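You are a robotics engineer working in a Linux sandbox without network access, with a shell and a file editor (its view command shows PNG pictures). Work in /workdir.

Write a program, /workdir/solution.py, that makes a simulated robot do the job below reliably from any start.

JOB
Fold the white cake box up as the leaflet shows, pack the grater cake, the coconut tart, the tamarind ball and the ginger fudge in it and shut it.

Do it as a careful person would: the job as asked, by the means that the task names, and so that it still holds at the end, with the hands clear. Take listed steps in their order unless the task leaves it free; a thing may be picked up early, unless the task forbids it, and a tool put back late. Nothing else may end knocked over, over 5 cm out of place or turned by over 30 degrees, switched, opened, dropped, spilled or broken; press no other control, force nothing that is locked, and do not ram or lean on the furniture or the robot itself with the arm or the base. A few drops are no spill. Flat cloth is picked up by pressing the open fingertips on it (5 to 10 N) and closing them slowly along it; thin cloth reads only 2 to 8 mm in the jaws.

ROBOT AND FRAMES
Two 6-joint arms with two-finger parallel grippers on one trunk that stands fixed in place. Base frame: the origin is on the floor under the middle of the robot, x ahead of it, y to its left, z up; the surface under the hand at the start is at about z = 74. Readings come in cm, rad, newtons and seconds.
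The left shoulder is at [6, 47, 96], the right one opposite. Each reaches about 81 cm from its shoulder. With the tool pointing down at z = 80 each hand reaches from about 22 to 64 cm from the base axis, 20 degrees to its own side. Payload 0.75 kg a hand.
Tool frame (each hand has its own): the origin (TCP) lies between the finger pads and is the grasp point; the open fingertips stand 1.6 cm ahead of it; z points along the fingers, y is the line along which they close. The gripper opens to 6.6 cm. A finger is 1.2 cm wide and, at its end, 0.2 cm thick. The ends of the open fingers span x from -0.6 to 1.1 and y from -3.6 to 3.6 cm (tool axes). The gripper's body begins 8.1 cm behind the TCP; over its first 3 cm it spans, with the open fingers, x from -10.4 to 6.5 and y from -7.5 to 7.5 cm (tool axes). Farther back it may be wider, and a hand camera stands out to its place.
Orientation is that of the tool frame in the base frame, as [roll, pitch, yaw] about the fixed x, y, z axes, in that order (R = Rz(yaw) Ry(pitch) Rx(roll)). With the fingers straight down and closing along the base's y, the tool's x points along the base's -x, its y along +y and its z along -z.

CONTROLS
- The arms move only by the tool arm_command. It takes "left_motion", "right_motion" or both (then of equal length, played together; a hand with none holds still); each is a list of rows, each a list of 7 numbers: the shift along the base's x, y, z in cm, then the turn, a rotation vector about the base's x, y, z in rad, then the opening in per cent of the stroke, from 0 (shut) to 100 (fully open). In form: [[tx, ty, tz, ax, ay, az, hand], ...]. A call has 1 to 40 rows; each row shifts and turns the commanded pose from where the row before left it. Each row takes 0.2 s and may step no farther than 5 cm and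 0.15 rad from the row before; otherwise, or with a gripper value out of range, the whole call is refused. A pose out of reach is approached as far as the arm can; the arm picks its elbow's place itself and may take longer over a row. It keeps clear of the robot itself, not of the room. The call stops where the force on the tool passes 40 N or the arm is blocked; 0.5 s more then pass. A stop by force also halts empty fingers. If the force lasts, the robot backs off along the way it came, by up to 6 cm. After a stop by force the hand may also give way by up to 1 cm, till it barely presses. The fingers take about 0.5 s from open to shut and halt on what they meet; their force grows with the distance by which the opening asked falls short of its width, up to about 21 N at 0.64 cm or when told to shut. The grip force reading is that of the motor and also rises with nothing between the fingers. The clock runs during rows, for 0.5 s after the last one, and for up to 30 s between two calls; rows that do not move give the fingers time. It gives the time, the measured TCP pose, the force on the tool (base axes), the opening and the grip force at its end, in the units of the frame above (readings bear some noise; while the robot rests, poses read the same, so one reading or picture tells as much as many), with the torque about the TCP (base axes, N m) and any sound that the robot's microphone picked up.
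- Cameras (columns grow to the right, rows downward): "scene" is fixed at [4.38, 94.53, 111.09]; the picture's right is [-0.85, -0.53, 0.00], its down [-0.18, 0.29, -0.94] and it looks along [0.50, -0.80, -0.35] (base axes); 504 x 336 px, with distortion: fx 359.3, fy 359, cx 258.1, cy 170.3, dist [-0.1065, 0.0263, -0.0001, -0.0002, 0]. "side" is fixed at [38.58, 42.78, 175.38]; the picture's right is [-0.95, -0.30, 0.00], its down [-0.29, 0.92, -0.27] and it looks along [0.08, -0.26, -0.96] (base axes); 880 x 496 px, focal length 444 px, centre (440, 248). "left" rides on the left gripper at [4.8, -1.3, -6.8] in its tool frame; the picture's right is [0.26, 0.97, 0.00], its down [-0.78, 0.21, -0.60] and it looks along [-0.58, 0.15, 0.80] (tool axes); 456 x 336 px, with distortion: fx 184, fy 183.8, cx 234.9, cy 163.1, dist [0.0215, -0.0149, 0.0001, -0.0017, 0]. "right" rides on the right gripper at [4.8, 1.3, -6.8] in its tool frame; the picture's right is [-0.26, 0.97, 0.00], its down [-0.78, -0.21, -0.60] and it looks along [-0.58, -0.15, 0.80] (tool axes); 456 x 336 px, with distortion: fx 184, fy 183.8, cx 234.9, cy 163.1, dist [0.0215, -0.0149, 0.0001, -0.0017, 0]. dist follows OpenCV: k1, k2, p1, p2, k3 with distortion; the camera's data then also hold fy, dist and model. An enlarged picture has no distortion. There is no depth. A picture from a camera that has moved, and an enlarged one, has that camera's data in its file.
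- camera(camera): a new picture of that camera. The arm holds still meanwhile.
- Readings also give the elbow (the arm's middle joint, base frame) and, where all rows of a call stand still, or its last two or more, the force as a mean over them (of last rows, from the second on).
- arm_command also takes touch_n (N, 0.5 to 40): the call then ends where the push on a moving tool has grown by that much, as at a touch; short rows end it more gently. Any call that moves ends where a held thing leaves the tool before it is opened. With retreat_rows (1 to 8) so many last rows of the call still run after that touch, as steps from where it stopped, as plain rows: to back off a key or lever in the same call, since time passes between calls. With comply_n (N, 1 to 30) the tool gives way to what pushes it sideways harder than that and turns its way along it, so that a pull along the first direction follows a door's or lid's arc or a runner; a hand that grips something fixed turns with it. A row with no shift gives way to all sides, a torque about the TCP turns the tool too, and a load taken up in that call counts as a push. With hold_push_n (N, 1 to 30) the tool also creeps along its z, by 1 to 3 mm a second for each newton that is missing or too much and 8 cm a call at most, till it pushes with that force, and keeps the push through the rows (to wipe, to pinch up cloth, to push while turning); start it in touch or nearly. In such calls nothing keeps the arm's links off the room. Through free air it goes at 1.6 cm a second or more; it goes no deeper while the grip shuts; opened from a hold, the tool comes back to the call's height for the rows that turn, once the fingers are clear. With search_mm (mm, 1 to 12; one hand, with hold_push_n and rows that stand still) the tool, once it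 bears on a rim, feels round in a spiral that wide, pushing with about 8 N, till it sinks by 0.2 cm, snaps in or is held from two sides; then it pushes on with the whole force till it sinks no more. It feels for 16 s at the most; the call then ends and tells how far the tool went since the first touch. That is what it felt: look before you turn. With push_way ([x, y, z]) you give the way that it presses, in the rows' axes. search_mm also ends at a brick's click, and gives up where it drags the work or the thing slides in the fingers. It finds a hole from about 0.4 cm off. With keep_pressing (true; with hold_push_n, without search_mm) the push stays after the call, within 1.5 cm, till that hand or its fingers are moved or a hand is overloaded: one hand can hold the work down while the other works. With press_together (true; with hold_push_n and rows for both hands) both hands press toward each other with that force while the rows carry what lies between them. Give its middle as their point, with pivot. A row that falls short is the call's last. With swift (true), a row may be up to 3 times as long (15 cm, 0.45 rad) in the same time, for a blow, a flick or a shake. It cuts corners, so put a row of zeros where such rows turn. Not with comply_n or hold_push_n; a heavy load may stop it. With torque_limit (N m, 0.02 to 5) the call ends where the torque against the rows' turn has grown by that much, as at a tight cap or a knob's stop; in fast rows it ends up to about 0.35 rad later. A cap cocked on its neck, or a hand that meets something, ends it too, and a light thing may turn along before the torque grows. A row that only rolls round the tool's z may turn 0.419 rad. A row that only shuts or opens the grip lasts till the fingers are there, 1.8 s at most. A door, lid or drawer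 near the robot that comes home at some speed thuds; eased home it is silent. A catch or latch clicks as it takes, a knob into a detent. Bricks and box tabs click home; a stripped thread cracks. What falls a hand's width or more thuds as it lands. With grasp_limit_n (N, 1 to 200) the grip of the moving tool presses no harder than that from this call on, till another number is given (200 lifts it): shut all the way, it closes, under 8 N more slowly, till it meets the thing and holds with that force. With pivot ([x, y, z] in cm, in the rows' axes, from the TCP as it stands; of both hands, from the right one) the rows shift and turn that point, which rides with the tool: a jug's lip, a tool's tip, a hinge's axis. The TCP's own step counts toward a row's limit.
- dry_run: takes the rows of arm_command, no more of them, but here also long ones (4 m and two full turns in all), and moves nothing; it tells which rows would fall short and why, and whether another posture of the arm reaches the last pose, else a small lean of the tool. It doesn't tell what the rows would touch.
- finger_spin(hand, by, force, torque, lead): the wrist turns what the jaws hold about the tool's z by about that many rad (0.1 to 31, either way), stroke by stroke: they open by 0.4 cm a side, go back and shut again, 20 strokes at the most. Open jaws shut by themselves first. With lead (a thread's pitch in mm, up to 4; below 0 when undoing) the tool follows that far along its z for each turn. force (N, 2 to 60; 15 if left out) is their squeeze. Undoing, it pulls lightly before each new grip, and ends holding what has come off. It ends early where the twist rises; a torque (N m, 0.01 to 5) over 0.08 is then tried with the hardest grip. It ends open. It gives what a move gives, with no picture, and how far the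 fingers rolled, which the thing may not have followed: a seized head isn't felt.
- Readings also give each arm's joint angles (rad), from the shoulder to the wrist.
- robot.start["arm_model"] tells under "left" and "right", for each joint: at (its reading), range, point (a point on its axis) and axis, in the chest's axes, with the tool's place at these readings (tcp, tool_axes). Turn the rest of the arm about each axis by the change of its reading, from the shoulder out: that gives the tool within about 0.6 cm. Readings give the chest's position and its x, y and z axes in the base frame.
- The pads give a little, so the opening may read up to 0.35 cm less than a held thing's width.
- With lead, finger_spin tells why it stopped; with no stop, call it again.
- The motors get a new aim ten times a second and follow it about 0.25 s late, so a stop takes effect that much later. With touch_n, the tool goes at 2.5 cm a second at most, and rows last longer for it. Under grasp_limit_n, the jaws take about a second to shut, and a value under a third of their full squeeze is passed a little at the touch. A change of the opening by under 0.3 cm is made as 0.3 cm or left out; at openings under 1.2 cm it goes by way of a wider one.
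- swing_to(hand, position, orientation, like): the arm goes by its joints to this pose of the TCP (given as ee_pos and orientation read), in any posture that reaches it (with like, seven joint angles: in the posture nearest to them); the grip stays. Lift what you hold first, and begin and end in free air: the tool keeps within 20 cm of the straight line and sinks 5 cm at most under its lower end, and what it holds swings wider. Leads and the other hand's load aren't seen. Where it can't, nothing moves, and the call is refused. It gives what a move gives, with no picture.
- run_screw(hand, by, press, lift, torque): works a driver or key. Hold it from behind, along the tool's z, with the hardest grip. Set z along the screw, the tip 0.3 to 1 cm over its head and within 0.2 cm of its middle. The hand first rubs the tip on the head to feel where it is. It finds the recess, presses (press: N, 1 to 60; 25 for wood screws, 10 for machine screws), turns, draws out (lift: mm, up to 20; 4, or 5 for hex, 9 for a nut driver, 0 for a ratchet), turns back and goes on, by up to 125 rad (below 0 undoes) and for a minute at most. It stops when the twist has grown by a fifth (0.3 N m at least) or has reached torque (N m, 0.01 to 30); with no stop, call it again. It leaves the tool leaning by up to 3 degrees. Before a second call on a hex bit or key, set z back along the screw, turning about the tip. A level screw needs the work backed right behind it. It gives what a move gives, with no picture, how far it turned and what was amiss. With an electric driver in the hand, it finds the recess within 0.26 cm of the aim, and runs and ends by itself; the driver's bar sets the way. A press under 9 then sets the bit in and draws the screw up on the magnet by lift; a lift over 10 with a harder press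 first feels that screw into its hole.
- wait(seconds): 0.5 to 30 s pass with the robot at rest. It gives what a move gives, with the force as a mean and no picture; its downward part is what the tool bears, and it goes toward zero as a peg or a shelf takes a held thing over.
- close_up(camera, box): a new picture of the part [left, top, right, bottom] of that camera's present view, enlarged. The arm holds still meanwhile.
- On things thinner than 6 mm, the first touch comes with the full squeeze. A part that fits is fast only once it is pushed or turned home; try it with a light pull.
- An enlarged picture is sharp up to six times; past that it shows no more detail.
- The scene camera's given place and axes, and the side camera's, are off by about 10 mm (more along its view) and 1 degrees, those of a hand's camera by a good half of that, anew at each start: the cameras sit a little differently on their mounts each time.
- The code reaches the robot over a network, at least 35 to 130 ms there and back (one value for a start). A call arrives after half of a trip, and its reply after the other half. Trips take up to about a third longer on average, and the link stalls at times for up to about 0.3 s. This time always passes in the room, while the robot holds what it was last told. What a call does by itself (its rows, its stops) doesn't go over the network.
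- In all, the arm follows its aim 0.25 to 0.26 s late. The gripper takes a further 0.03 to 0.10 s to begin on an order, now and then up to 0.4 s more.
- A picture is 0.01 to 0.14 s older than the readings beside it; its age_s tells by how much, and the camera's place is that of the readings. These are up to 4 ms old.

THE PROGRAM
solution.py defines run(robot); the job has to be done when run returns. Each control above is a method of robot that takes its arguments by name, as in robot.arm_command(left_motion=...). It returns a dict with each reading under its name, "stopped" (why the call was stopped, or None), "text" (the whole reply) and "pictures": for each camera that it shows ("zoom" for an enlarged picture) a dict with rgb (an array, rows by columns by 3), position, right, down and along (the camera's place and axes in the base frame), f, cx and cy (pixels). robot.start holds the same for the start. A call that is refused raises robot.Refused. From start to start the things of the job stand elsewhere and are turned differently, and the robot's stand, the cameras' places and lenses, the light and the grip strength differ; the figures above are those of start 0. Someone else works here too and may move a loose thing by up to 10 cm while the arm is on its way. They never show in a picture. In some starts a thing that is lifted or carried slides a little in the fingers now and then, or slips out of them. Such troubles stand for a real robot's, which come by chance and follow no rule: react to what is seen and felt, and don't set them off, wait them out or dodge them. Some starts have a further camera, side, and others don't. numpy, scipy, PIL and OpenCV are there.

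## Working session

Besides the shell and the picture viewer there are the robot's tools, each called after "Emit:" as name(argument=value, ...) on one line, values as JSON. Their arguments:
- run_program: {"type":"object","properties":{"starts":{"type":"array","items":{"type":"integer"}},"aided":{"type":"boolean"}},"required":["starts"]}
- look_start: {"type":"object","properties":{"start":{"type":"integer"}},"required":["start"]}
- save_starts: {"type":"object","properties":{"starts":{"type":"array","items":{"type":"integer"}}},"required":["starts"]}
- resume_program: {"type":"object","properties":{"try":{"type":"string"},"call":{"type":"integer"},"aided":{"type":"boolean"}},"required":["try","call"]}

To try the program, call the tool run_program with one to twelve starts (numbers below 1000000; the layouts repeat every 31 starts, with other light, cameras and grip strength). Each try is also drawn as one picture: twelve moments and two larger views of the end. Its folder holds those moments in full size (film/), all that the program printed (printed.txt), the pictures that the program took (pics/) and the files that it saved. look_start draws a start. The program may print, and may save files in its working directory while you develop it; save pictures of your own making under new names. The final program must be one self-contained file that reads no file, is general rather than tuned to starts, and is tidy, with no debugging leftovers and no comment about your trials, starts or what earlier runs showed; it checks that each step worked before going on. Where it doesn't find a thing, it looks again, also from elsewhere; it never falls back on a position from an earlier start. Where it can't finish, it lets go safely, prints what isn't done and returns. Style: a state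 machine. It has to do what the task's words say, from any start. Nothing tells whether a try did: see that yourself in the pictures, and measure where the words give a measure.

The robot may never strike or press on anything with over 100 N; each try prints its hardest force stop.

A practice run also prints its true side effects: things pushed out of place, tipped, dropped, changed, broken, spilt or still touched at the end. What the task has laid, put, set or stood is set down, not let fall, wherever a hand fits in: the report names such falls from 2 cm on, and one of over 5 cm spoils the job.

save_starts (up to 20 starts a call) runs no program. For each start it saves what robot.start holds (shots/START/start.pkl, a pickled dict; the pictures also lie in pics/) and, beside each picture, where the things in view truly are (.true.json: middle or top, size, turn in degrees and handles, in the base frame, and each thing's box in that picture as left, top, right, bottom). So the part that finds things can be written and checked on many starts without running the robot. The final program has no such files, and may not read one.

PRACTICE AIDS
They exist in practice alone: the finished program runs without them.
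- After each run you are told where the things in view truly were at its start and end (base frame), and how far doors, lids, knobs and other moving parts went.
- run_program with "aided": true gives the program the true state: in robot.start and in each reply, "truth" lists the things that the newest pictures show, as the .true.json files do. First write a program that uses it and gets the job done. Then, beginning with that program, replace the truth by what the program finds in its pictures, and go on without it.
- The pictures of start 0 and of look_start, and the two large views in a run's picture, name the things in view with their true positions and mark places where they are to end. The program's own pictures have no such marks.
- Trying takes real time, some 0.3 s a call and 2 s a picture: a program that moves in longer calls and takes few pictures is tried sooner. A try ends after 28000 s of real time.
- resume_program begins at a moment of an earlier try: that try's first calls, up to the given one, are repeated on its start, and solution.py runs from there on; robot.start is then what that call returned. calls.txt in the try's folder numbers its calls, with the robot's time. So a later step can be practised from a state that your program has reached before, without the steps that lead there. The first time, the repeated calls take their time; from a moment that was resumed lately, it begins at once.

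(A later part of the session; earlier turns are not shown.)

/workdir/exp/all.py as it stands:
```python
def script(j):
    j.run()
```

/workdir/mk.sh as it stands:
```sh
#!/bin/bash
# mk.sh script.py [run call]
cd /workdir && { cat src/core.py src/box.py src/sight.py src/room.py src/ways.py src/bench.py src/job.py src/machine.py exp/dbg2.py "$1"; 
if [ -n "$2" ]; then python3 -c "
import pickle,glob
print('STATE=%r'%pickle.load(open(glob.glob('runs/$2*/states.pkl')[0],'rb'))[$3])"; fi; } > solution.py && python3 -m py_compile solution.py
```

```bash
cd /workdir; ./mk.sh exp/all.py && echo built; cat tools/rep.py; cat tools/out.sh; cat exp/r1.py
```

```text
built
import sys,glob,re,os
n=sys.argv[1] if len(sys.argv)>1 else '1'
runs=sorted(glob.glob('/workdir/runs/*'))
runs=runs[-int(n):] if len(n)<3 else [r for a in sys.argv[1:] for r in runs if os.path.basename(r).startswith(a)]
ab={'find_blank':'','learn_left':'','learn_right':'','survey':'sv','place_blank':'pl','draw_blank':'pl','lift_lid':'lid','take_front':'tf','raise_side':'S','turn_ear':'E','soften_back':'soft','release_front':'','carry':'c','turn_front_ear':'FE','lift_front':'lf','roll_front':'roll','seat_front':'seat','raise_wing':'W','raise_flap':'flap','raise_back':'back','pack':'p','check_packing':'chk','move_tray':'tray'}
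for r in runs:
    o=[]; L=open(r+'/out.txt').read().split('\n'); last={}
    for i,l in enumerate(L):
        m=re.match(r'(\d+) (\w+) ?(.*?) ?t\d+$',l)
        if m:
            s=ab.get(m[2],m[2]); a=m[3]
            key={'S':a[:1].upper()+'side','E':a[:1].upper()+'bear','FE':a[:1].upper()+'fear','W':a[:1].upper()+'wing','flap':'flap','roll':'fwall','lf':'fwall','lid':'lid','shut':'lid'}.get(s)
            v=''
            for k in L[i+1:]:
                if re.match(r'\d+ \w+ .*t\d+$|END',k): break
                g=key and re.search(r' %s=(\S+)'%key,k)
                if g: v='='+g[1]
            if s: o.append((m[1]+':' if key or s=='chk' else '')+s+(a[:1] if s in('S','E','FE','W') else '')+v)
        elif l and not l.startswith(' ') and not l.startswith('END'): o.append('['+l[:110]+']')
        elif 'thud' in l: o.append('THUD')
    print(os.path.basename(r),' '.join(o))
#!/bin/bash
cat $(ls -d /workdir/runs/* | tail -${1:-1} | head -1)/out.txt
def script(j):
    j.verbose='l'; j.each=FRONT+SIDES
    j.do('roll_front')
```

Emit:
run_program(starts=[12,15,16,19,20,21,22,23], aided=true)

```text
start 12: the program ran to its end; ended at 1031 s after 701 calls; force stops 0; side effects: none; picture: runs/171_start12/film.png
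truly, at the start (base frame, cm): white cake box middle [50.3, 23.8, 74.1], turned -4.0 degrees; grater cake middle [51.1, -2.7, 75.5], turned -165.0 degrees; white cake box inside top [50.4, 24.0, 74.3], turned -4.0 degrees; coconut tart middle [43.3, -4.3, 75.4], turned -169.0 degrees; tamarind ball middle [52.8, -10.9, 75.7], turned -169.0 degrees; ginger fudge middle [45.0, -12.5, 75.4], turned -89.0 degrees; white cake box left front ear middle [39.1, 13.2, 74.1], turned to -0.0 degrees (shut 90.0, open 0.0); white cake box left side middle [39.8, 24.5, 74.1], turned to 0.0 degrees (shut 90.0, open 0.0); white cake box front wall middle [49.7, 12.7, 74.1], turned to -0.0 degrees (shut 90.0, open 0.0); white cake box wall top middle [49.5, 9.9, 74.1], turned to -0.0 degrees (shut 90.0, open 0.0); white cake box inner wall middle [49.3, 7.2, 74.1], turned to 0.0 degrees (shut 90.0, open 0.0); white cake box left back ear middle [40.5, 35.5, 74.1], turned to 0.0 degrees (shut 90.0, open 0.0); white cake box back wall middle [51.0, 34.9, 74.1], turned to -0.0 degrees (shut 90.0, open 0.0); white cake box right front ear middle [60.2, 11.9, 74.1], turned to -0.0 degrees (shut 90.0, open 0.0); white cake box right side middle [60.9, 23.1, 74.1], turned to 0.0 degrees (shut 90.0, open 0.0); cooling tray middle [48.1, -7.6, 74.6], turned -169.0 degrees
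truly, at the end (base frame, cm): white cake box middle [35.7, 13.4, 74.1], turned -11.0 degrees; white cake box inside top [35.7, 13.6, 74.3], turned -11.0 degrees; white cake box left back ear middle [32.0, 22.7, 76.6], turned to 89.4 degrees (shut 90.0, open 0.0); white cake box back wall middle [37.4, 22.0, 76.6], turned to 87.6 degrees (shut 90.0, open 0.0); cooling tray middle [47.8, -7.9, 74.6], turned -169.0 degrees; white cake box wall top middle [34.1, 5.3, 79.1], turned to 88.4 degrees (shut 90.0, open 0.0); white cake box lid middle [35.8, 14.1, 78.7], turned to 94.7 degrees (shut 90.0, open 0.0); white cake box front wall middle [34.0, 4.9, 76.6], turned to 89.4 degrees (shut 90.0, open 0.0); white cake box left lid wing middle [28.6, 15.3, 76.8], turned to 101.6 degrees (shut 90.0, open 0.0); white cake box inner wall middle [34.1, 5.6, 76.7], turned to 90.7 degrees (shut 90.0, open 0.0); white cake box left side middle [27.7, 15.1, 76.6], turned to 89.6 degrees (shut 90.0, open 0.0); white cake box lid flap middle [34.2, 6.1, 76.4], turned to 85.0 degrees (shut 90.0, open 0.0); white cake box left front ear middle [28.9, 6.3, 76.6], turned to 89.6 degrees (shut 90.0, open 0.0); white cake box right lid wing middle [43.0, 12.4, 76.8], turned to 99.8 degrees (shut 90.0, open 0.0); white cake box right side middle [43.7, 11.8, 76.6], turned to 89.6 degrees (shut 90.0, open 0.0)
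truly, parts that move: white cake box left front ear turns from 90 (shut) to 0 (open) degrees: -0 at the start, -30.1 to 157.5 on the way, 89.6 at the end; white cake box left side turns from 90 (shut) to 0 (open) degrees: 0 at the start, 0 to 148.8 on the way, 89.6 at the end; white cake box front wall turns from 90 (shut) to 0 (open) degrees: -0 at the start, -4.4 to 91.2 on the way, 89.4 at the end; white cake box wall top turns from 90 (shut) to 0 (open) degrees: -0 at the start, -3.5 to 97.4 on the way, 88.4 at the end; white cake box inner wall turns from 90 (shut) to 0 (open) degrees: 0 at the start, -8.1 to 109.2 on the way, 90.7 at the end; white cake box left back ear turns from 90 (shut) to 0 (open) degrees: 0 at the start, -30.7 to 156.3 on the way, 89.4 at the end; white cake box back wall turns from 90 (shut) to 0 (open) degrees: -0 at the start, -2.8 to 90.5 on the way, 87.6 at the end; white cake box right front ear turns from 90 (shut) to 0 (open) degrees: -0 at the start, -25 to 161.6 on the way, 89.6 at the end

start 15: the program ran to its end; ended at 973 s after 655 calls; force stops 0; side effects: none; picture: runs/171_start15/film.png
truly, at the start (base frame, cm): white cake box middle [45.3, 21.4, 74.1], turned -8.0 degrees; grater cake middle [56.7, -7.9, 75.5], turned -102.0 degrees; white cake box inside top [45.3, 21.6, 74.3], turned -8.0 degrees; coconut tart middle [54.5, -15.6, 75.4], turned -106.0 degrees; tamarind ball middle [64.8, -10.2, 75.7], turned -106.0 degrees; ginger fudge middle [62.6, -17.9, 75.4], turned -26.0 degrees; white cake box left front ear middle [33.2, 11.8, 74.1], turned to -0.0 degrees (shut 90.0, open 0.0); white cake box left side middle [34.8, 22.9, 74.1], turned to 0.0 degrees (shut 90.0, open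 0.0); white cake box front wall middle [43.8, 10.4, 74.1], turned to -0.0 degrees (shut 90.0, open 0.0); white cake box wall top middle [43.4, 7.7, 74.1], turned to -0.0 degrees (shut 90.0, open 0.0); cracked valve middle [37.0, -63.0, 75.0], turned -90.0 degrees; white cake box inner wall middle [43.0, 4.9, 74.1], turned to 0.0 degrees (shut 90.0, open 0.0); new valve middle [45.0, -72.0, 75.0], turned -90.0 degrees; white cake box left back ear middle [36.3, 33.9, 74.1], turned to 0.0 degrees (shut 90.0, open 0.0); white cake box right front ear middle [54.3, 8.9, 74.1], turned to -0.0 degrees (shut 90.0, open 0.0); white cake box back wall middle [46.8, 32.5, 74.1], turned to -0.0 degrees (shut 90.0, open 0.0)
truly, at the end (base frame, cm): white cake box middle [36.3, 12.1, 74.1], turned -13.0 degrees; white cake box inside top [36.4, 12.2, 74.3], turned -13.0 degrees; white cake box back wall middle [38.3, 20.6, 76.6], turned to 87.7 degrees (shut 90.0, open 0.0); white cake box wall top middle [34.5, 3.9, 79.1], turned to 83.5 degrees (shut 90.0, open 0.0); white cake box right back ear middle [43.4, 19.0, 76.6], turned to 89.4 degrees (shut 90.0, open 0.0); white cake box right front ear middle [39.6, 2.8, 76.6], turned to 89.6 degrees (shut 90.0, open 0.0); white cake box front wall middle [34.4, 3.6, 76.6], turned to 89.4 degrees (shut 90.0, open 0.0); white cake box inner wall middle [34.6, 4.3, 76.7], turned to 95.6 degrees (shut 90.0, open 0.0); white cake box lid middle [36.5, 12.8, 78.7], turned to 94.7 degrees (shut 90.0, open 0.0); white cake box lid flap middle [34.7, 4.8, 76.4], turned to 85.1 degrees (shut 90.0, open 0.0); white cake box left lid wing middle [29.3, 14.1, 76.8], turned to 102.1 degrees (shut 90.0, open 0.0); white cake box left side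 middle [28.4, 13.9, 76.6], turned to 89.6 degrees (shut 90.0, open 0.0); cooling tray middle [59.3, -13.7, 74.6], turned -107.0 degrees; white cake box right lid wing middle [43.6, 10.9, 76.8], turned to 102.1 degrees (shut 90.0, open 0.0); white cake box right side middle [44.3, 10.3, 76.6], turned to 89.6 degrees (shut 90.0, open 0.0)
truly, parts that move: white cake box left front ear turns from 90 (shut) to 0 (open) degrees: -0 at the start, -70 to 156.7 on the way, 89.6 at the end; white cake box left side turns from 90 (shut) to 0 (open) degrees: 0 at the start, 0 to 160.1 on the way, 89.6 at the end; white cake box front wall turns from 90 (shut) to 0 (open) degrees: -0 at the start, -4.2 to 90.8 on the way, 89.4 at the end; white cake box wall top turns from 90 (shut) to 0 (open) degrees: -0 at the start, -7.1 to 96.5 on the way, 83.5 at the end; white cake box inner wall turns from 90 (shut) to 0 (open) degrees: 0 at the start, -2.3 to 109.1 on the way, 95.6 at the end; white cake box left back ear turns from 90 (shut) to 0 (open) degrees: 0 at the start, -70.4 to 157.6 on the way, 89.4 at the end; white cake box right front ear turns from 90 (shut) to 0 (open) degrees: -0 at the start, -28.4 to 161.3 on the way, 89.6 at the end; white cake box back wall turns from 90 (shut) to 0 (open) degrees: -0 at the start, -2.8 to 90.5 on the way, 87.7 at the end

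start 16: the program ran to its end; ended at 1037 s after 668 calls; force stops 0; side effects: none; picture: runs/171_start16/film.png
truly, at the start (base frame, cm): white cake box middle [51.6, 31.9, 74.1], turned -10.0 degrees; grater cake middle [50.5, -1.9, 75.5], turned 152.0 degrees; white cake box inside top [51.7, 32.0, 74.3], turned -10.0 degrees; coconut tart middle [43.7, 2.4, 75.4], turned 148.0 degrees; tamarind ball middle [46.0, -9.0, 75.7], turned 148.0 degrees; ginger fudge middle [39.2, -4.7, 75.4], turned -132.0 degrees; white cake box left front ear middle [39.2, 22.7, 74.1], turned to -0.0 degrees (shut 90.0, open 0.0); white cake box front wall middle [49.7, 20.9, 74.1], turned to -0.0 degrees (shut 90.0, open 0.0); white cake box wall top middle [49.2, 18.2, 74.1], turned to -0.0 degrees (shut 90.0, open 0.0); white cake box left side middle [41.2, 33.8, 74.1], turned to 0.0 degrees (shut 90.0, open 0.0); white cake box inner wall middle [48.7, 15.5, 74.1], turned to 0.0 degrees (shut 90.0, open 0.0); cooling tray middle [44.9, -3.3, 74.6], turned 148.0 degrees; white cake box right front ear middle [60.1, 18.9, 74.1], turned to -0.0 degrees (shut 90.0, open 0.0); white cake box right side middle [62.1, 30.0, 74.1], turned to 0.0 degrees (shut 90.0, open 0.0); white cake box left back ear middle [43.2, 44.7, 74.1], turned to 0.0 degrees (shut 90.0, open 0.0); white cake box back wall middle [53.6, 42.8, 74.1], turned to -0.0 degrees (shut 90.0, open 0.0)
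truly, at the end (base frame, cm): white cake box middle [36.5, 21.3, 74.1], turned -11.0 degrees; white cake box inside top [36.5, 21.5, 74.3], turned -11.0 degrees; white cake box left back ear middle [32.7, 30.5, 76.6], turned to 89.5 degrees (shut 90.0, open 0.0); white cake box back wall middle [38.1, 29.9, 76.6], turned to 87.6 degrees (shut 90.0, open 0.0); white cake box lid middle [36.6, 22.0, 78.7], turned to 94.7 degrees (shut 90.0, open 0.0); white cake box left lid wing middle [29.4, 23.1, 76.8], turned to 101.1 degrees (shut 90.0, open 0.0); white cake box left side middle [28.5, 22.8, 76.6], turned to 89.6 degrees (shut 90.0, open 0.0); cooling tray middle [45.1, -2.6, 74.6], turned 146.0 degrees; white cake box right lid wing middle [43.8, 20.4, 76.8], turned to 102.2 degrees (shut 90.0, open 0.0); white cake box right side middle [44.5, 19.8, 76.6], turned to 89.7 degrees (shut 90.0, open 0.0); white cake box wall top middle [35.0, 13.1, 79.1], turned to 87.3 degrees (shut 90.0, open 0.0); white cake box lid flap middle [35.1, 13.9, 76.4], turned to 85.0 degrees (shut 90.0, open 0.0); white cake box inner wall middle [35.0, 13.5, 76.7], turned to 91.8 degrees (shut 90.0, open 0.0); white cake box front wall middle [34.9, 12.8, 76.6], turned to 89.4 degrees (shut 90.0, open 0.0)
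truly, parts that move: white cake box left front ear turns from 90 (shut) to 0 (open) degrees: -0 at the start, -41.9 to 158.7 on the way, 89.6 at the end; white cake box front wall turns from 90 (shut) to 0 (open) degrees: -0 at the start, -6.4 to 90.7 on the way, 89.4 at the end; white cake box wall top turns from 90 (shut) to 0 (open) degrees: -0 at the start, -2.5 to 97.3 on the way, 87.3 at the end; white cake box left side turns from 90 (shut) to 0 (open) degrees: 0 at the start, 0 to 151.8 on the way, 89.6 at the end; white cake box inner wall turns from 90 (shut) to 0 (open) degrees: 0 at the start, -8.5 to 109.5 on the way, 91.8 at the end; white cake box right front ear turns from 90 (shut) to 0 (open) degrees: -0 at the start, -29.4 to 157.7 on the way, 89.6 at the end; white cake box right side turns from 90 (shut) to 0 (open) degrees: 0 at the start, 0 to 148.7 on the way, 89.7 at the end; white cake box left back ear turns from 90 (shut) to 0 (open) degrees: 0 at the start, -42.4 to 157.6 on the way, 89.5 at the end

start 19: the program ran to its end; ended at 1131 s after 715 calls; force stops 0; side effects: none; picture: runs/171_start19/film.png
truly, at the start (base frame, cm): white cake box middle [54.5, 26.5, 74.1], turned -25.0 degrees; grater cake middle [52.3, -13.0, 75.5], turned 70.0 degrees; white cake box inside top [54.5, 26.7, 74.3], turned -25.0 degrees; coconut tart middle [55.6, -5.7, 75.4], turned 66.0 degrees; tamarind ball middle [44.7, -9.6, 75.7], turned 66.0 degrees; ginger fudge middle [47.9, -2.3, 75.4], turned 146.0 degrees; white cake box left front ear middle [40.1, 20.8, 74.1], turned to -0.0 degrees (shut 90.0, open 0.0); white cake box left side middle [44.8, 31.0, 74.1], turned to 0.0 degrees (shut 90.0, open 0.0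); white cake box front wall middle [49.8, 16.4, 74.1], turned to -0.0 degrees (shut 90.0, open 0.0); white cake box wall top middle [48.6, 13.9, 74.1], turned to -0.0 degrees (shut 90.0, open 0.0); white cake box inner wall middle [47.5, 11.4, 74.1], turned to 0.0 degrees (shut 90.0, open 0.0); white cake box left back ear middle [49.5, 41.0, 74.1], turned to 0.0 degrees (shut 90.0, open 0.0); white cake box right front ear middle [59.4, 11.9, 74.1], turned to -0.0 degrees (shut 90.0, open 0.0); white cake box back wall middle [59.1, 36.6, 74.1], turned to -0.0 degrees (shut 90.0, open 0.0); white cake box right side middle [64.1, 22.1, 74.1], turned to 0.0 degrees (shut 90.0, open 0.0); cooling tray middle [50.1, -7.6, 74.6], turned 66.0 degrees
truly, at the end (base frame, cm): white cake box middle [36.5, 12.6, 74.1], turned -12.0 degrees; white cake box inside top [36.5, 12.8, 74.3], turned -12.0 degrees; white cake box back wall middle [38.4, 21.2, 76.6], turned to 87.6 degrees (shut 90.0, open 0.0); cooling tray middle [50.3, -7.4, 74.6], turned 66.0 degrees; white cake box wall top middle [34.7, 4.5, 79.1], turned to 81.7 degrees (shut 90.0, open 0.0); white cake box front wall middle [34.6, 4.1, 76.6], turned to 89.5 degrees (shut 90.0, open 0.0); white cake box lid middle [36.7, 13.3, 78.7], turned to 94.7 degrees (shut 90.0, open 0.0); white cake box inner wall middle [34.8, 4.8, 76.7], turned to 97.4 degrees (shut 90.0, open 0.0); white cake box left lid wing middle [29.5, 14.6, 76.8], turned to 102.0 degrees (shut 90.0, open 0.0); white cake box lid flap middle [34.9, 5.3, 76.4], turned to 85.1 degrees (shut 90.0, open 0.0); white cake box left side middle [28.5, 14.4, 76.6], turned to 89.6 degrees (shut 90.0, open 0.0); white cake box right lid wing middle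 [43.7, 11.5, 76.8], turned to 102.2 degrees (shut 90.0, open 0.0); white cake box right side middle [44.5, 10.9, 76.6], turned to 89.6 degrees (shut 90.0, open 0.0)
truly, parts that move: white cake box left front ear turns from 90 (shut) to 0 (open) degrees: -0 at the start, -62 to 156.3 on the way, 89.6 at the end; white cake box left side turns from 90 (shut) to 0 (open) degrees: 0 at the start, 0 to 157.9 on the way, 89.6 at the end; white cake box front wall turns from 90 (shut) to 0 (open) degrees: -0 at the start, -6.9 to 90.6 on the way, 89.5 at the end; white cake box wall top turns from 90 (shut) to 0 (open) degrees: -0 at the start, -3.4 to 97.2 on the way, 81.7 at the end; white cake box inner wall turns from 90 (shut) to 0 (open) degrees: 0 at the start, -8.1 to 109 on the way, 97.4 at the end; white cake box left back ear turns from 90 (shut) to 0 (open) degrees: 0 at the start, -62.4 to 158.2 on the way, 89.4 at the end; white cake box right front ear turns from 90 (shut) to 0 (open) degrees: -0 at the start, -28.9 to 157.7 on the way, 89.6 at the end; white cake box back wall turns from 90 (shut) to 0 (open) degrees: -0 at the start, -2.7 to 90.5 on the way, 87.6 at the end

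start 20: the program ran to its end; ended at 970 s after 645 calls; force stops 0; side effects: none; picture: runs/171_start20/film.png
truly, at the start (base frame, cm): white cake box middle [46.2, 29.8, 74.1], turned -17.0 degrees; grater cake middle [48.1, -5.2, 75.5], turned -138.0 degrees; white cake box inside top [46.3, 29.9, 74.3], turned -17.0 degrees; coconut tart middle [41.9, -10.1, 75.4], turned -142.0 degrees; tamarind ball middle [53.4, -11.7, 75.7], turned -142.0 degrees; ginger fudge middle [47.1, -16.7, 75.4], turned -62.0 degrees; cooling tray middle [47.6, -10.9, 74.6], turned -142.0 degrees; white cake box wall top middle [42.1, 16.5, 74.1], turned to -0.0 degrees (shut 90.0, open 0.0); white cake box front wall middle [42.9, 19.2, 74.1], turned to -0.0 degrees (shut 90.0, open 0.0); white cake box left front ear middle [32.8, 22.2, 74.1], turned to -0.0 degrees (shut 90.0, open 0.0); white cake box inner wall middle [41.3, 13.9, 74.1], turned to 0.0 degrees (shut 90.0, open 0.0); white cake box left side middle [36.1, 32.9, 74.1], turned to 0.0 degrees (shut 90.0, open 0.0); white cake box right front ear middle [53.0, 15.9, 74.1], turned to -0.0 degrees (shut 90.0, open 0.0); white cake box right side middle [56.4, 26.6, 74.1], turned to 0.0 degrees (shut 90.0, open 0.0); white cake box back wall middle [49.5, 40.4, 74.1], turned to -0.0 degrees (shut 90.0, open 0.0); white cake box left back ear middle [39.4, 43.5, 74.1], turned to 0.0 degrees (shut 90.0, open 0.0)
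truly, at the end (base frame, cm): white cake box middle [35.8, 11.7, 74.1], turned -13.0 degrees; grater cake middle [39.3, 12.9, 75.4], turned -103.0 degrees; white cake box inside top [35.8, 11.9, 74.3], turned -13.0 degrees; coconut tart middle [32.2, 9.6, 75.3], turned -115.0 degrees; tamarind ball middle [38.2, 7.9, 75.6], turned -115.0 degrees; ginger fudge middle [33.4, 14.8, 75.3], turned -104.0 degrees; cooling tray middle [49.1, -12.1, 74.6], turned -142.0 degrees; white cake box left back ear middle [32.4, 21.0, 76.6], turned to 89.4 degrees (shut 90.0, open 0.0); white cake box back wall middle [37.7, 20.2, 76.6], turned to 87.6 degrees (shut 90.0, open 0.0); white cake box wall top middle [33.9, 3.5, 79.1], turned to 86.9 degrees (shut 90.0, open 0.0); white cake box right front ear middle [39.0, 2.4, 76.6], turned to 89.6 degrees (shut 90.0, open 0.0); white cake box front wall middle [33.9, 3.2, 76.6], turned to 89.4 degrees (shut 90.0, open 0.0); white cake box right back ear middle [42.9, 18.6, 76.6], turned to 89.4 degrees (shut 90.0, open 0.0); white cake box inner wall middle [34.0, 3.9, 76.7], turned to 92.3 degrees (shut 90.0, open 0.0); white cake box lid flap middle [34.1, 4.4, 76.4], turned to 85.0 degrees (shut 90.0, open 0.0); white cake box lid middle [36.0, 12.4, 78.7], turned to 94.7 degrees (shut 90.0, open 0.0)
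truly, parts that move: white cake box wall top turns from 90 (shut) to 0 (open) degrees: -0 at the start, -10 to 97.3 on the way, 86.9 at the end; white cake box front wall turns from 90 (shut) to 0 (open) degrees: -0 at the start, -1.5 to 90.9 on the way, 89.4 at the end; white cake box left front ear turns from 90 (shut) to 0 (open) degrees: -0 at the start, -37.8 to 156.1 on the way, 89.6 at the end; white cake box inner wall turns from 90 (shut) to 0 (open) degrees: 0 at the start, -21 to 108.5 on the way, 92.3 at the end; white cake box left side turns from 90 (shut) to 0 (open) degrees: 0 at the start, 0 to 150.7 on the way, 89.7 at the end; white cake box right front ear turns from 90 (shut) to 0 (open) degrees: -0 at the start, -27.8 to 159.8 on the way, 89.6 at the end; white cake box right side turns from 90 (shut) to 0 (open) degrees: 0 at the start, 0 to 148.1 on the way, 89.6 at the end; white cake box back wall turns from 90 (shut) to 0 (open) degrees: -0 at the start, -2.8 to 90.5 on the way, 87.6 at the end

start 21: the program ran to its end; ended at 1073 s after 690 calls; force stops 0; side effects: none; picture: runs/171_start21/film.png
truly, at the start (base frame, cm): white cake box middle [47.7, 34.2, 74.1], turned -22.0 degrees; grater cake middle [44.4, -1.4, 75.5], turned -16.0 degrees; white cake box inside top [47.8, 34.4, 74.3], turned -22.0 degrees; coconut tart middle [51.9, -4.1, 75.4], turned -20.0 degrees; tamarind ball middle [47.2, 6.5, 75.7], turned -20.0 degrees; ginger fudge middle [54.8, 3.8, 75.4], turned 60.0 degrees; white cake box left side middle [37.9, 38.3, 74.1], turned to 0.0 degrees (shut 90.0, open 0.0); white cake box left back ear middle [42.1, 48.5, 74.1], turned to 0.0 degrees (shut 90.0, open 0.0); white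 cake box back wall middle [51.9, 44.5, 74.1], turned to -0.0 degrees (shut 90.0, open 0.0); white cake box left front ear middle [33.6, 27.9, 74.1], turned to -0.0 degrees (shut 90.0, open 0.0); white cake box front wall middle [43.5, 23.9, 74.1], turned to -0.0 degrees (shut 90.0, open 0.0); white cake box right side middle [57.5, 30.2, 74.1], turned to 0.0 degrees (shut 90.0, open 0.0); white cake box wall top middle [42.4, 21.4, 74.1], turned to -0.0 degrees (shut 90.0, open 0.0); white cake box left lid wing middle [47.2, 58.3, 74.1], turned to 0.0 degrees (shut 90.0, open 0.0); white cake box right back ear middle [61.7, 40.4, 74.1], turned to 0.0 degrees (shut 90.0, open 0.0); white cake box lid middle [56.0, 54.3, 74.1], turned to 0.0 degrees (shut 90.0, open 0.0)
truly, at the end (base frame, cm): white cake box middle [35.6, 21.0, 74.1], turned -12.0 degrees; white cake box inside top [35.6, 21.2, 74.3], turned -12.0 degrees; white cake box back wall middle [37.3, 29.6, 76.6], turned to 87.6 degrees (shut 90.0, open 0.0); white cake box lid middle [35.7, 21.7, 78.7], turned to 94.7 degrees (shut 90.0, open 0.0); white cake box left lid wing middle [28.5, 22.9, 76.8], turned to 102.0 degrees (shut 90.0, open 0.0); white cake box left side middle [27.6, 22.7, 76.6], turned to 89.6 degrees (shut 90.0, open 0.0); white cake box right lid wing middle [42.8, 20.0, 76.8], turned to 102.2 degrees (shut 90.0, open 0.0); white cake box right side middle [43.6, 19.4, 76.6], turned to 89.7 degrees (shut 90.0, open 0.0); white cake box wall top middle [33.9, 12.8, 79.1], turned to 88.6 degrees (shut 90.0, open 0.0); white cake box lid flap middle [34.1, 13.7, 76.4], turned to 85.0 degrees (shut 90.0, open 0.0); white cake box inner wall middle [34.0, 13.2, 76.7], turned to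 90.6 degrees (shut 90.0, open 0.0); cooling tray middle [49.2, 0.4, 74.6], turned -20.0 degrees; white cake box front wall middle [33.8, 12.5, 76.6], turned to 89.4 degrees (shut 90.0, open 0.0)
truly, parts that move: white cake box left side turns from 90 (shut) to 0 (open) degrees: 0 at the start, 0 to 148.5 on the way, 89.6 at the end; white cake box left back ear turns from 90 (shut) to 0 (open) degrees: 0 at the start, -29.1 to 156.4 on the way, 89.4 at the end; white cake box back wall turns from 90 (shut) to 0 (open) degrees: -0 at the start, -2.7 to 90.5 on the way, 87.6 at the end; white cake box left front ear turns from 90 (shut) to 0 (open) degrees: -0 at the start, -28.5 to 159.4 on the way, 89.6 at the end; white cake box front wall turns from 90 (shut) to 0 (open) degrees: -0 at the start, -4.5 to 90.6 on the way, 89.4 at the end; white cake box right side turns from 90 (shut) to 0 (open) degrees: 0 at the start, 0 to 148.5 on the way, 89.7 at the end; white cake box wall top turns from 90 (shut) to 0 (open) degrees: -0 at the start, -2.8 to 97.4 on the way, 88.6 at the end; white cake box left lid wing turns from 90 (shut) to 0 (open) degrees: 0 at the start, 0 to 172 on the way, 102 at the end

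start 22: the program ran to its end; ended at 948 s after 622 calls; force stops 0; side effects: none; picture: runs/171_start22/film.png
truly, at the start (base frame, cm): white cake box middle [51.6, 23.3, 74.1], turned 17.0 degrees; grater cake middle [52.7, -9.1, 75.5], turned -104.0 degrees; white cake box inside top [51.6, 23.5, 74.3], turned 17.0 degrees; coconut tart middle [50.3, -16.7, 75.4], turned -108.0 degrees; tamarind ball middle [60.7, -11.6, 75.7], turned -108.0 degrees; ginger fudge middle [58.3, -19.2, 75.4], turned -28.0 degrees; white cake box left side middle [41.5, 20.1, 74.1], turned to 0.0 degrees (shut 90.0, open 0.0); white cake box left back ear middle [38.2, 30.7, 74.1], turned to 0.0 degrees (shut 90.0, open 0.0); cracked valve middle [42.0, -63.0, 75.0], turned -90.0 degrees; white cake box left front ear middle [44.9, 9.4, 74.1], turned to -0.0 degrees (shut 90.0, open 0.0); new valve middle [50.0, -72.0, 75.0], turned -90.0 degrees; white cake box back wall middle [48.3, 33.9, 74.1], turned to -0.0 degrees (shut 90.0, open 0.0); white cake box left lid wing middle [35.9, 41.5, 74.1], turned to 0.0 degrees (shut 90.0, open 0.0); white cake box front wall middle [55.0, 12.7, 74.1], turned to -0.0 degrees (shut 90.0, open 0.0); white cake box wall top middle [55.8, 10.0, 74.1], turned to -0.0 degrees (shut 90.0, open 0.0); white cake box lid middle [45.1, 44.0, 74.1], turned to 0.0 degrees (shut 90.0, open 0.0)
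truly, at the end (base frame, cm): white cake box middle [38.2, 11.1, 74.1], turned -12.0 degrees; white cake box inside top [38.2, 11.3, 74.3], turned -12.0 degrees; coconut tart middle [34.3, 7.7, 75.3], turned -76.0 degrees; ginger fudge middle [36.1, 14.9, 75.3], turned -12.0 degrees; white cake box left back ear middle [34.7, 20.4, 76.6], turned to 89.5 degrees (shut 90.0, open 0.0); white cake box wall top middle [36.5, 3.0, 79.1], turned to 82.6 degrees (shut 90.0, open 0.0); white cake box back wall middle [40.0, 19.7, 76.6], turned to 87.6 degrees (shut 90.0, open 0.0); white cake box front wall middle [36.4, 2.6, 76.6], turned to 89.5 degrees (shut 90.0, open 0.0); white cake box right front ear middle [41.6, 1.9, 76.6], turned to 89.6 degrees (shut 90.0, open 0.0); white cake box inner wall middle [36.5, 3.3, 76.7], turned to 96.4 degrees (shut 90.0, open 0.0); cooling tray middle [55.5, -14.2, 74.6], turned -108.0 degrees; white cake box lid flap middle [36.6, 3.8, 76.4], turned to 85.1 degrees (shut 90.0, open 0.0); white cake box left front ear middle [31.4, 4.0, 76.6], turned to 89.6 degrees (shut 90.0, open 0.0); white cake box right back ear middle [45.2, 18.2, 76.6], turned to 89.4 degrees (shut 90.0, open 0.0); white cake box lid middle [38.3, 11.8, 78.7], turned to 94.7 degrees (shut 90.0, open 0.0); white cake box left lid wing middle [31.1, 13.1, 76.8], turned to 101.7 degrees (shut 90.0, open 0.0)
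truly, parts that move: white cake box left side turns from 90 (shut) to 0 (open) degrees: 0 at the start, 0 to 152.7 on the way, 90.8 at the end; white cake box left back ear turns from 90 (shut) to 0 (open) degrees: 0 at the start, -45.7 to 156.1 on the way, 89.5 at the end; white cake box left front ear turns from 90 (shut) to 0 (open) degrees: -0 at the start, -45.2 to 158.8 on the way, 89.6 at the end; white cake box back wall turns from 90 (shut) to 0 (open) degrees: -0 at the start, -2.7 to 90.5 on the way, 87.6 at the end; white cake box left lid wing turns from 90 (shut) to 0 (open) degrees: 0 at the start, 0 to 171.8 on the way, 101.7 at the end; white cake box front wall turns from 90 (shut) to 0 (open) degrees: -0 at the start, -3.4 to 90.6 on the way, 89.5 at the end; white cake box wall top turns from 90 (shut) to 0 (open) degrees: -0 at the start, -2.7 to 97.4 on the way, 82.6 at the end; white cake box lid turns from 90 (shut) to 0 (open) degrees: 0 at the start, -1.3 to 94.7 on the way, 94.7 at the end

start 23: the program ran to its end; ended at 1124 s after 745 calls; force stops 2, the hardest at 46 N; side effects: none; picture: runs/171_start23/film.png
truly, at the start (base frame, cm): white cake box middle [39.2, 32.2, 74.1], turned -6.0 degrees; grater cake middle [45.0, 2.1, 75.5], turned -174.0 degrees; white cake box inside top [39.2, 32.3, 74.3], turned -6.0 degrees; coconut tart middle [37.0, 1.8, 75.4], turned -178.0 degrees; tamarind ball middle [45.3, -6.3, 75.7], turned -178.0 degrees; ginger fudge middle [37.3, -6.6, 75.4], turned -98.0 degrees; cooling tray middle [41.2, -2.3, 74.6], turned -178.0 degrees; white cake box front wall middle [38.0, 21.1, 74.1], turned to -0.0 degrees (shut 90.0, open 0.0); white cake box wall top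 middle [37.7, 18.3, 74.1], turned to -0.0 degrees (shut 90.0, open 0.0); white cake box inner wall middle [37.4, 15.6, 74.1], turned to 0.0 degrees (shut 90.0, open 0.0); white cake box left front ear middle [27.4, 22.1, 74.1], turned to -0.0 degrees (shut 90.0, open 0.0); white cake box left side middle [28.7, 33.3, 74.1], turned to 0.0 degrees (shut 90.0, open 0.0); white cake box right front ear middle [48.5, 19.8, 74.1], turned to -0.0 degrees (shut 90.0, open 0.0); white cake box right side middle [49.8, 31.0, 74.1], turned to 0.0 degrees (shut 90.0, open 0.0); white cake box back wall middle [40.4, 43.2, 74.1], turned to -0.0 degrees (shut 90.0, open 0.0); white cake box left back ear middle [29.9, 44.3, 74.1], turned to 0.0 degrees (shut 90.0, open 0.0)
truly, at the end (base frame, cm): white cake box middle [36.4, 20.5, 74.1], turned -12.0 degrees; white cake box inside top [36.4, 20.6, 74.3], turned -12.0 degrees; white cake box back wall middle [38.2, 29.0, 76.6], turned to 87.6 degrees (shut 90.0, open 0.0); white cake box lid middle [36.5, 21.2, 78.7], turned to 94.7 degrees (shut 90.0, open 0.0); white cake box left lid wing middle [29.3, 22.4, 76.8], turned to 100.5 degrees (shut 90.0, open 0.0); white cake box left side middle [28.4, 22.1, 76.6], turned to 90.0 degrees (shut 90.0, open 0.0); cooling tray middle [41.4, -2.2, 74.6], turned -178.0 degrees; white cake box right lid wing middle [43.7, 19.4, 76.8], turned to 101.9 degrees (shut 90.0, open 0.0); white cake box right side middle [44.4, 18.8, 76.6], turned to 89.6 degrees (shut 90.0, open 0.0); white cake box wall top middle [34.7, 12.3, 79.1], turned to 83.2 degrees (shut 90.0, open 0.0); white cake box lid flap middle [34.9, 13.1, 76.4], turned to 85.0 degrees (shut 90.0, open 0.0); white cake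 box inner wall middle [34.8, 12.7, 76.7], turned to 95.9 degrees (shut 90.0, open 0.0); white cake box front wall middle [34.7, 12.0, 76.6], turned to 89.5 degrees (shut 90.0, open 0.0)
truly, parts that move: white cake box front wall turns from 90 (shut) to 0 (open) degrees: -0 at the start, -4 to 91.1 on the way, 89.5 at the end; white cake box wall top turns from 90 (shut) to 0 (open) degrees: -0 at the start, -6.5 to 97.1 on the way, 83.2 at the end; white cake box inner wall turns from 90 (shut) to 0 (open) degrees: 0 at the start, -4.6 to 109.3 on the way, 95.9 at the end; white cake box left front ear turns from 90 (shut) to 0 (open) degrees: -0 at the start, -38.9 to 157.6 on the way, 89.6 at the end; white cake box left side turns from 90 (shut) to 0 (open) degrees: 0 at the start, 0 to 151.1 on the way, 90 at the end; white cake box right front ear turns from 90 (shut) to 0 (open) degrees: -0 at the start, -24.8 to 157.8 on the way, 89.6 at the end; white cake box right side turns from 90 (shut) to 0 (open) degrees: 0 at the start, 0 to 146.9 on the way, 89.6 at the end; white cake box back wall turns from 90 (shut) to 0 (open) degrees: -0 at the start, -2.7 to 90.5 on the way, 87.6 at the end
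```

```bash
cd /workdir; python3 tools/rep.py 8
```

```text
171_start12 sv tray pl pl 77:lid=18/18 tf 137:Sr=87/87 164:Sl=89/89 191:El=86/86 207:Er=88/88 soft c 259:FEr=80/86 289:FEr=93/92 318:FEl=88/87 345:lf=49/47 370:roll=90/90 seat c 418:Wr=102/101 c 465:Wl=104/103 498:flap=62/61 back c p p p p 618:chk c 640:shut=94/94 tray [The box is folded, packed and shut.]
171_start15 sv tray pl 64:lid=16/17 tf 120:Sr=88/88 149:Sl=95/94 176:El=86/87 193:Er=89/88 soft c 242:FEr=90/88 272:FEl=88/86 301:lf=47/46 325:roll=90/90 seat c 374:Wr=104/103 c 419:Wl=105/103 452:flap=59/59 back c p p p p 573:chk c 594:shut=93/93 tray [The box is folded, packed and shut.]
171_start16 sv tray pl pl 76:lid=17/17 tf 134:Sr=88/89 163:Sl=91/90 190:El=87/87 206:Er=89/88 soft c 256:FEr=90/87 285:FEl=88/87 313:lf=50/46 337:roll=89/90 seat c 386:Wr=104/103 c 432:Wl=103/101 464:flap=62/62 back c p p p p 584:chk c 606:shut=94/95 tray [The box is folded, packed and shut.]
171_start19 sv tray pl 66:lid=15/17 tf 123:Sr=88/88 154:Sl=94/93 181:El=87/87 198:Er=88/88 soft c 249:FEr=88/87 278:FEl=87/86 307:lf=50/46 331:roll=91/90 seat c 381:Wr=104/103 c 427:Wl=104/102 459:flap=64/63 back c p p p p 577:chk c 598:shut=52/53 655:shut=95/94 tray [The box is folded, packed and shut.]
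171_start20 sv tray pl pl 76:lid=16/16 tf 134:Sr=88/88 162:Sl=91/89 189:El=86/87 205:Er=88/87 soft c 255:FEr=90/88 284:FEl=87/86 313:lf=51/47 337:roll=89/90 seat c 385:Wr=104/103 c 430:Wl=105/103 462:flap=58/58 back c p p p p 579:chk c 601:shut=94/94 [The box is folded, packed and shut.]
171_start21 sv tray pl pl 76:lid=17/17 tf 133:Sr=89/88 160:Sl=88/88 187:El=87/86 203:Er=88/88 soft c 252:FEr=80/87 281:FEr=95/92 309:FEl=90/88 338:lf=48/46 363:roll=89/90 seat c 412:Wr=104/103 c 458:Wl=104/102 489:flap=62/61 back c p p p p 607:chk c 629:shut=94/94 tray [The box is folded, packed and shut.]
171_start22 sv pl 46:lid=17/17 tf 103:Sr=89/88 130:Sl=91/90 157:El=86/86 174:Er=86/86 soft c 226:FEr=88/87 256:FEl=90/87 285:lf=50/46 310:roll=91/90 seat c 359:Wr=104/103 c 404:Wl=103/102 437:flap=64/63 back c p p p p 556:chk c 578:shut=94/94 [The box is folded, packed and shut.]
171_start23 sv tray pl pl 74:lid=17/17 tf 133:Sr=87/87 162:Sl=90/90 189:El=87/87 206:Er=89/88 soft c 256:FEr=87/87 285:FEl=88/87 315:lf=50/46 342:roll=89/90 seat c 394:Wr=104/103 c 440:Wl=102/100 473:flap=60/60 back c p p c [carry: stopped in row 12 (left hand): the force on the tool passed its limit at 46 N (the readings are from af] c [carry: stopped in row 19 (left hand): the force on the tool passed its limit at 40 N (the readings are from af] c p p 638:chk p 661:chk c 684:shut=95/95 tray [The box is folded, packed and shut.]
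```

```bash
cd /workdir; awk '/ pack grater/{f=1} f' runs/171_start23/out.txt | cut -c1-220 | head -70; echo ------; awk '/^598 shut/{f=1} /^655/{f=0} f' runs/171_start19/trace.txt | cut -c1-200
```

```text
524 pack grater cake t805
      see 527 cake [ 0.5 -0.2] -4 ball [-0.1 -0.1] 0
      r [50, 0, 26, 1] m0.19
   537 0.85 0.2s (35.1 8.3 -15) d[-0.1 -0.   0.1] -1
      width 3.54
541 pack ginger fudge t834
      see 544 cake [0.2 3.1] -8 tart [-0.3  0.4] 0 fudge [-0.1  1.1] 2 ball [-0.2  0.1] 0
      r [50, 0, 26, 1] m0.23
   555 0.82 0.7s (35.8 20.8 -21) d[-0.  -0.2  0.1] -0
  ! 556 right an: row 3 (row 3: joint 2 at its end (1 is at the shoulder); short by 0.8 cm and 0.0 rad)
  ! 557 right an: row 1 (row 1: joint 2 at its end (1 is at the shoulder); short by 1.7 cm and 0.017 rad)
  ! 559 right an: row 3 (row 3: joint 2 at its end (1 is at the shoulder); short by 0.4 cm and 0.017 rad)
      width 3.00
559 carry t859
  ! 560 right an: row 1 (row 1: joint 2 at its end (1 is at the shoulder); short by 1.8 cm and 0.0 rad)
   565 0.85 0.7s (37.0 25.6 -23) d[ 0.1 -0.2  0.1] -0
   570 0.87 0.3s (37.0 25.6 -23) d[ 0.1 -0.2  0.1] -0
      l [3, -10, 0] m0.26
carry: stopped in row 12 (left hand): the force on the tool passed its limit at 46 N (the readings are from after the stop) (hand on the other arm); the commanded pose is now the measured one
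  ! 577 right an: row 3 (row 3: the arm is stretched; short by 2.2 cm and 0.0 rad)
   580 0.83 0.6s (37.4 19.9 -19) d[ 0.1 -0.2  0.1] 0
580 carry t885
  ! 581 right an: row 1 (row 1: the arm is stretched; short by 0.3 cm and 0.017 rad)
carry: stopped in row 19 (left hand): the force on the tool passed its limit at 40 N (the readings are from after the stop) (hand on the other arm); the commanded pose is now the measured one
   589 0.83 0.2s (37.3 19.9 -19) d[ 0.  -0.2  0.1] 0
589 carry t902
   594 0.87 0.2s (37.3 19.9 -19) d[ 0.  -0.2  0.1] 0 Rwing=98/?
      l [3, -10, 0] m0.27
   603 0.81 0.2s (34.9 8.2 -15) d[ 0.  -0.1  0.1] 0 flap=56/?
603 pack coconut tart t918
      see 606 tart [-0.1  0.2] 0 fudge [0. 0.] 1 ball [-0.2  0.1] 0
      r [50, 0, 10, 1] m0.28
   617 0.85 0.2s (34.9 8.3 -15) d[0. 0. 0.] -0
      width 4.22
621 pack tamarind ball t947
      see 624 fudge [ 0.4 -1.3] -3 ball [-0.2 -0.4] 0
      r [50, 0, 16, 0] m0.26
   634 0.88 0.2s (34.9 8.3 -15) d[ 0.  -0.   0.1] 0
      width 3.22
638 check_packing t976
      see 641 fudge [-0.1 -0.8] 5 cake [ 0.7 -0.3] -5 tart [ 0.2 -0.1] 0 ball [ 0.4 -0.1] 0
   645 0.89 0.3s (34.9 8.3 -15) d[-0.  -0.   0.1] 0 Rwing=98/103
645 pack ginger fudge t981
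      see 648 tart [0.2 1.6] 0 cake [0.4 1. ] -3 ball [-0.1  0.6] 0 fudge [-0.2  0.1] 1
      r [50, 0, 26, 1] m0.19
   657 0.90 0.3s (34.9 8.5 -15) d[-0.1 -0.   0.1] -0 Rwing=98/?
      width 2.98
661 check_packing t1006
      see 664 fudge [-0.1  0.1] 5 cake [-0.2  0.6] -3 tart [-0.4  0.5] 0 ball [-0.2  0.6] 0
   668 0.92 0.3s (35.0 8.5 -15) d[-0.  -0.   0.1] -0
668 carry t1010
   674 0.87 0.3s (35.0 8.4 -15) d[-0.  -0.1  0.1] -0
      l [3, -10, 0] m0.26
   684 0.90 0.2s (36.0 19.5 -11) d[-0.1 -0.1  0.1] -0
684 shut t1031
   690 0.86 0.3s (36.1 19.5 -12) d[-0.  -0.1  0.1] -1
      r [0, 48, 0] m0.12
   698 0.81 0.3s (36.1 19.7 -12) d[ 0.  -0.2  0.1] -1 bwall=30/?
      l [0, 0] m0.51
   706 0.85 1.3s (36.2 19.7 -12) d[ 0.1 -0.2  0. ] -1 bwall=88/90 lid=34/31
   712 0.77 1.9s (36.3 19.8 -12) d[ 0.1 -0.1  0.1] -1 lid=65/63
   721 0.81 0.9s (36.5 19.9 -12) d[ 0.  -0.2  0.1] -0 lid=95/95 flap=85/85 Rwing=99/102
   726 0.91 4.2s (36.4 20.3 -12) d[-0.  -0.2  0.1] 0
726 move_tray t1091
      see 729
      tray [ 41.7 -15.3] 3 true ([41.9, -15.4], -178.0)
      r [41, 10, 1] m0.33
      see 740
      tray [41.2 -2.1] 2 true ([41.4, -2.2], -178.0)
The box is folded, packed and shut.
------
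598 shut t944
599 19r l w6.59 (-6.7 20.4 22.4) (-8.2 26.8 22.6) F 8 -3 -1
600 24r r w2.89 (-1.7 -13.1 8.6) (1.2 -13.1 8.7) F -1 2 3
604 0.88 0.2s (35.8 11.1 -13) d[0.  0.1 0.1] 0
605 2r r w2.89 (-1.3 -13.1 8.9) (1.6 -13.1 8.9) F 1 3 1
r [0, 48, 0] m0.17
606 4r r w2.89 (-1.4 -11.1 4.3) (1.5 -11.2 4.3) F -3 -8 5
607 2r r w2.89 (-1.6 -9.2 3.9) (1.3 -9.2 3.9) F -2 -9 5
608 30r l w0.00 (-0.2 34.5 8.9) F 2 1 3
612 0.84 0.2s (35.9 11.5 -13) d[0.  0.2 0.1] 0
613 2r l w0.00 (-0.0 34.6 8.8) F 10 6 -6
l [0, 0] m0.35
614 3r l w0.00 (0.0 34.1 5.3) F 2 2 3
615 2r l w0.00 (-0.1 32.0 3.7) F 2 2 4
616 22r l w0.00 (0.3 7.6 6.7) F 0 3 -7
620 0.78 2.4s (36.0 11.5 -13) d[0.  0.2 0. ] 0 bwall=93/90 lid=28/31
621 16r l w6.59 (0.1 9.7 4.4) (0.1 4.3 8.2) F -9 5 5
622 5r l w6.59 (0.1 9.2 3.9) (0.1 3.8 7.7) F 2 2 5
626 0.68 1.7s (35.9 11.0 -13) d[-0.  -0.3  0. ] 0 lid=71/61
627 8r r w2.89 (-1.4 -14.0 11.5) (1.4 -14.0 11.4) F -1 0 -6
628 16r r w2.89 (-1.3 -6.7 9.3) (1.6 -6.7 9.3) F -4 -12 5
629 14r l w6.62 (0.3 9.2 2.6) (0.2 3.8 6.4) F -12 9 20
629 14r r w2.89 (-1.5 -7.9 5.5) (1.4 -7.9 5.5) F 0 0 4
630 4r r w2.89 (-1.5 -11.9 9.0) (1.4 -11.9 8.9) F 2 9 -6
631 12rP l w6.59 (0.5 9.0 2.6) (0.4 3.7 6.4) F -7 5 15
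635 0.75 1.9s (36.2 11.1 -13) d[0.  0.1 0.1] 0 bwall=86/86 lid=81/80 flap=77/89
636 5r l w6.59 (-0.5 9.4 3.0) (-0.4 3.9 6.7) F 5 -1 -6
640 0.60 2.0s (36.1 10.7 -13) d[-0.1 -0.3  0. ] 0 lid=58/76 flap=54/63
641 8r r w2.89 (-1.4 -13.8 11.5) (1.5 -13.8 11.5) F 0 0 -5
642 16r r w2.89 (-1.5 -5.7 11.8) (1.4 -5.7 11.8) F -3 -8 4
643 14r l w6.59 (-0.1 9.1 1.8) (-0.1 3.7 5.5) F -9 5 8
643 14r r w2.89 (-1.5 -7.8 6.0) (1.4 -7.8 6.0) F 1 2 4
644 4r r w2.89 (-1.5 -12.0 8.4) (1.4 -12.0 8.4) F 3 9 -6
645 12rP l w6.59 (0.2 8.9 1.5) (0.1 3.5 5.4) F -9 5 16
649 0.55 1.5s (36.3 10.8 -13) d[-0.1  0.1  0.1] 0 bwall=88/90 lid=90/86 flap=85/36
650 7r l w6.59 (-0.5 16.8 10.4) (-0.4 11.4 14.2) F 1 -1 -7
651 20r r w6.59 (6.9 -30.8 21.0) (5.4 -24.4 20.9) F 1 -1 -7
```

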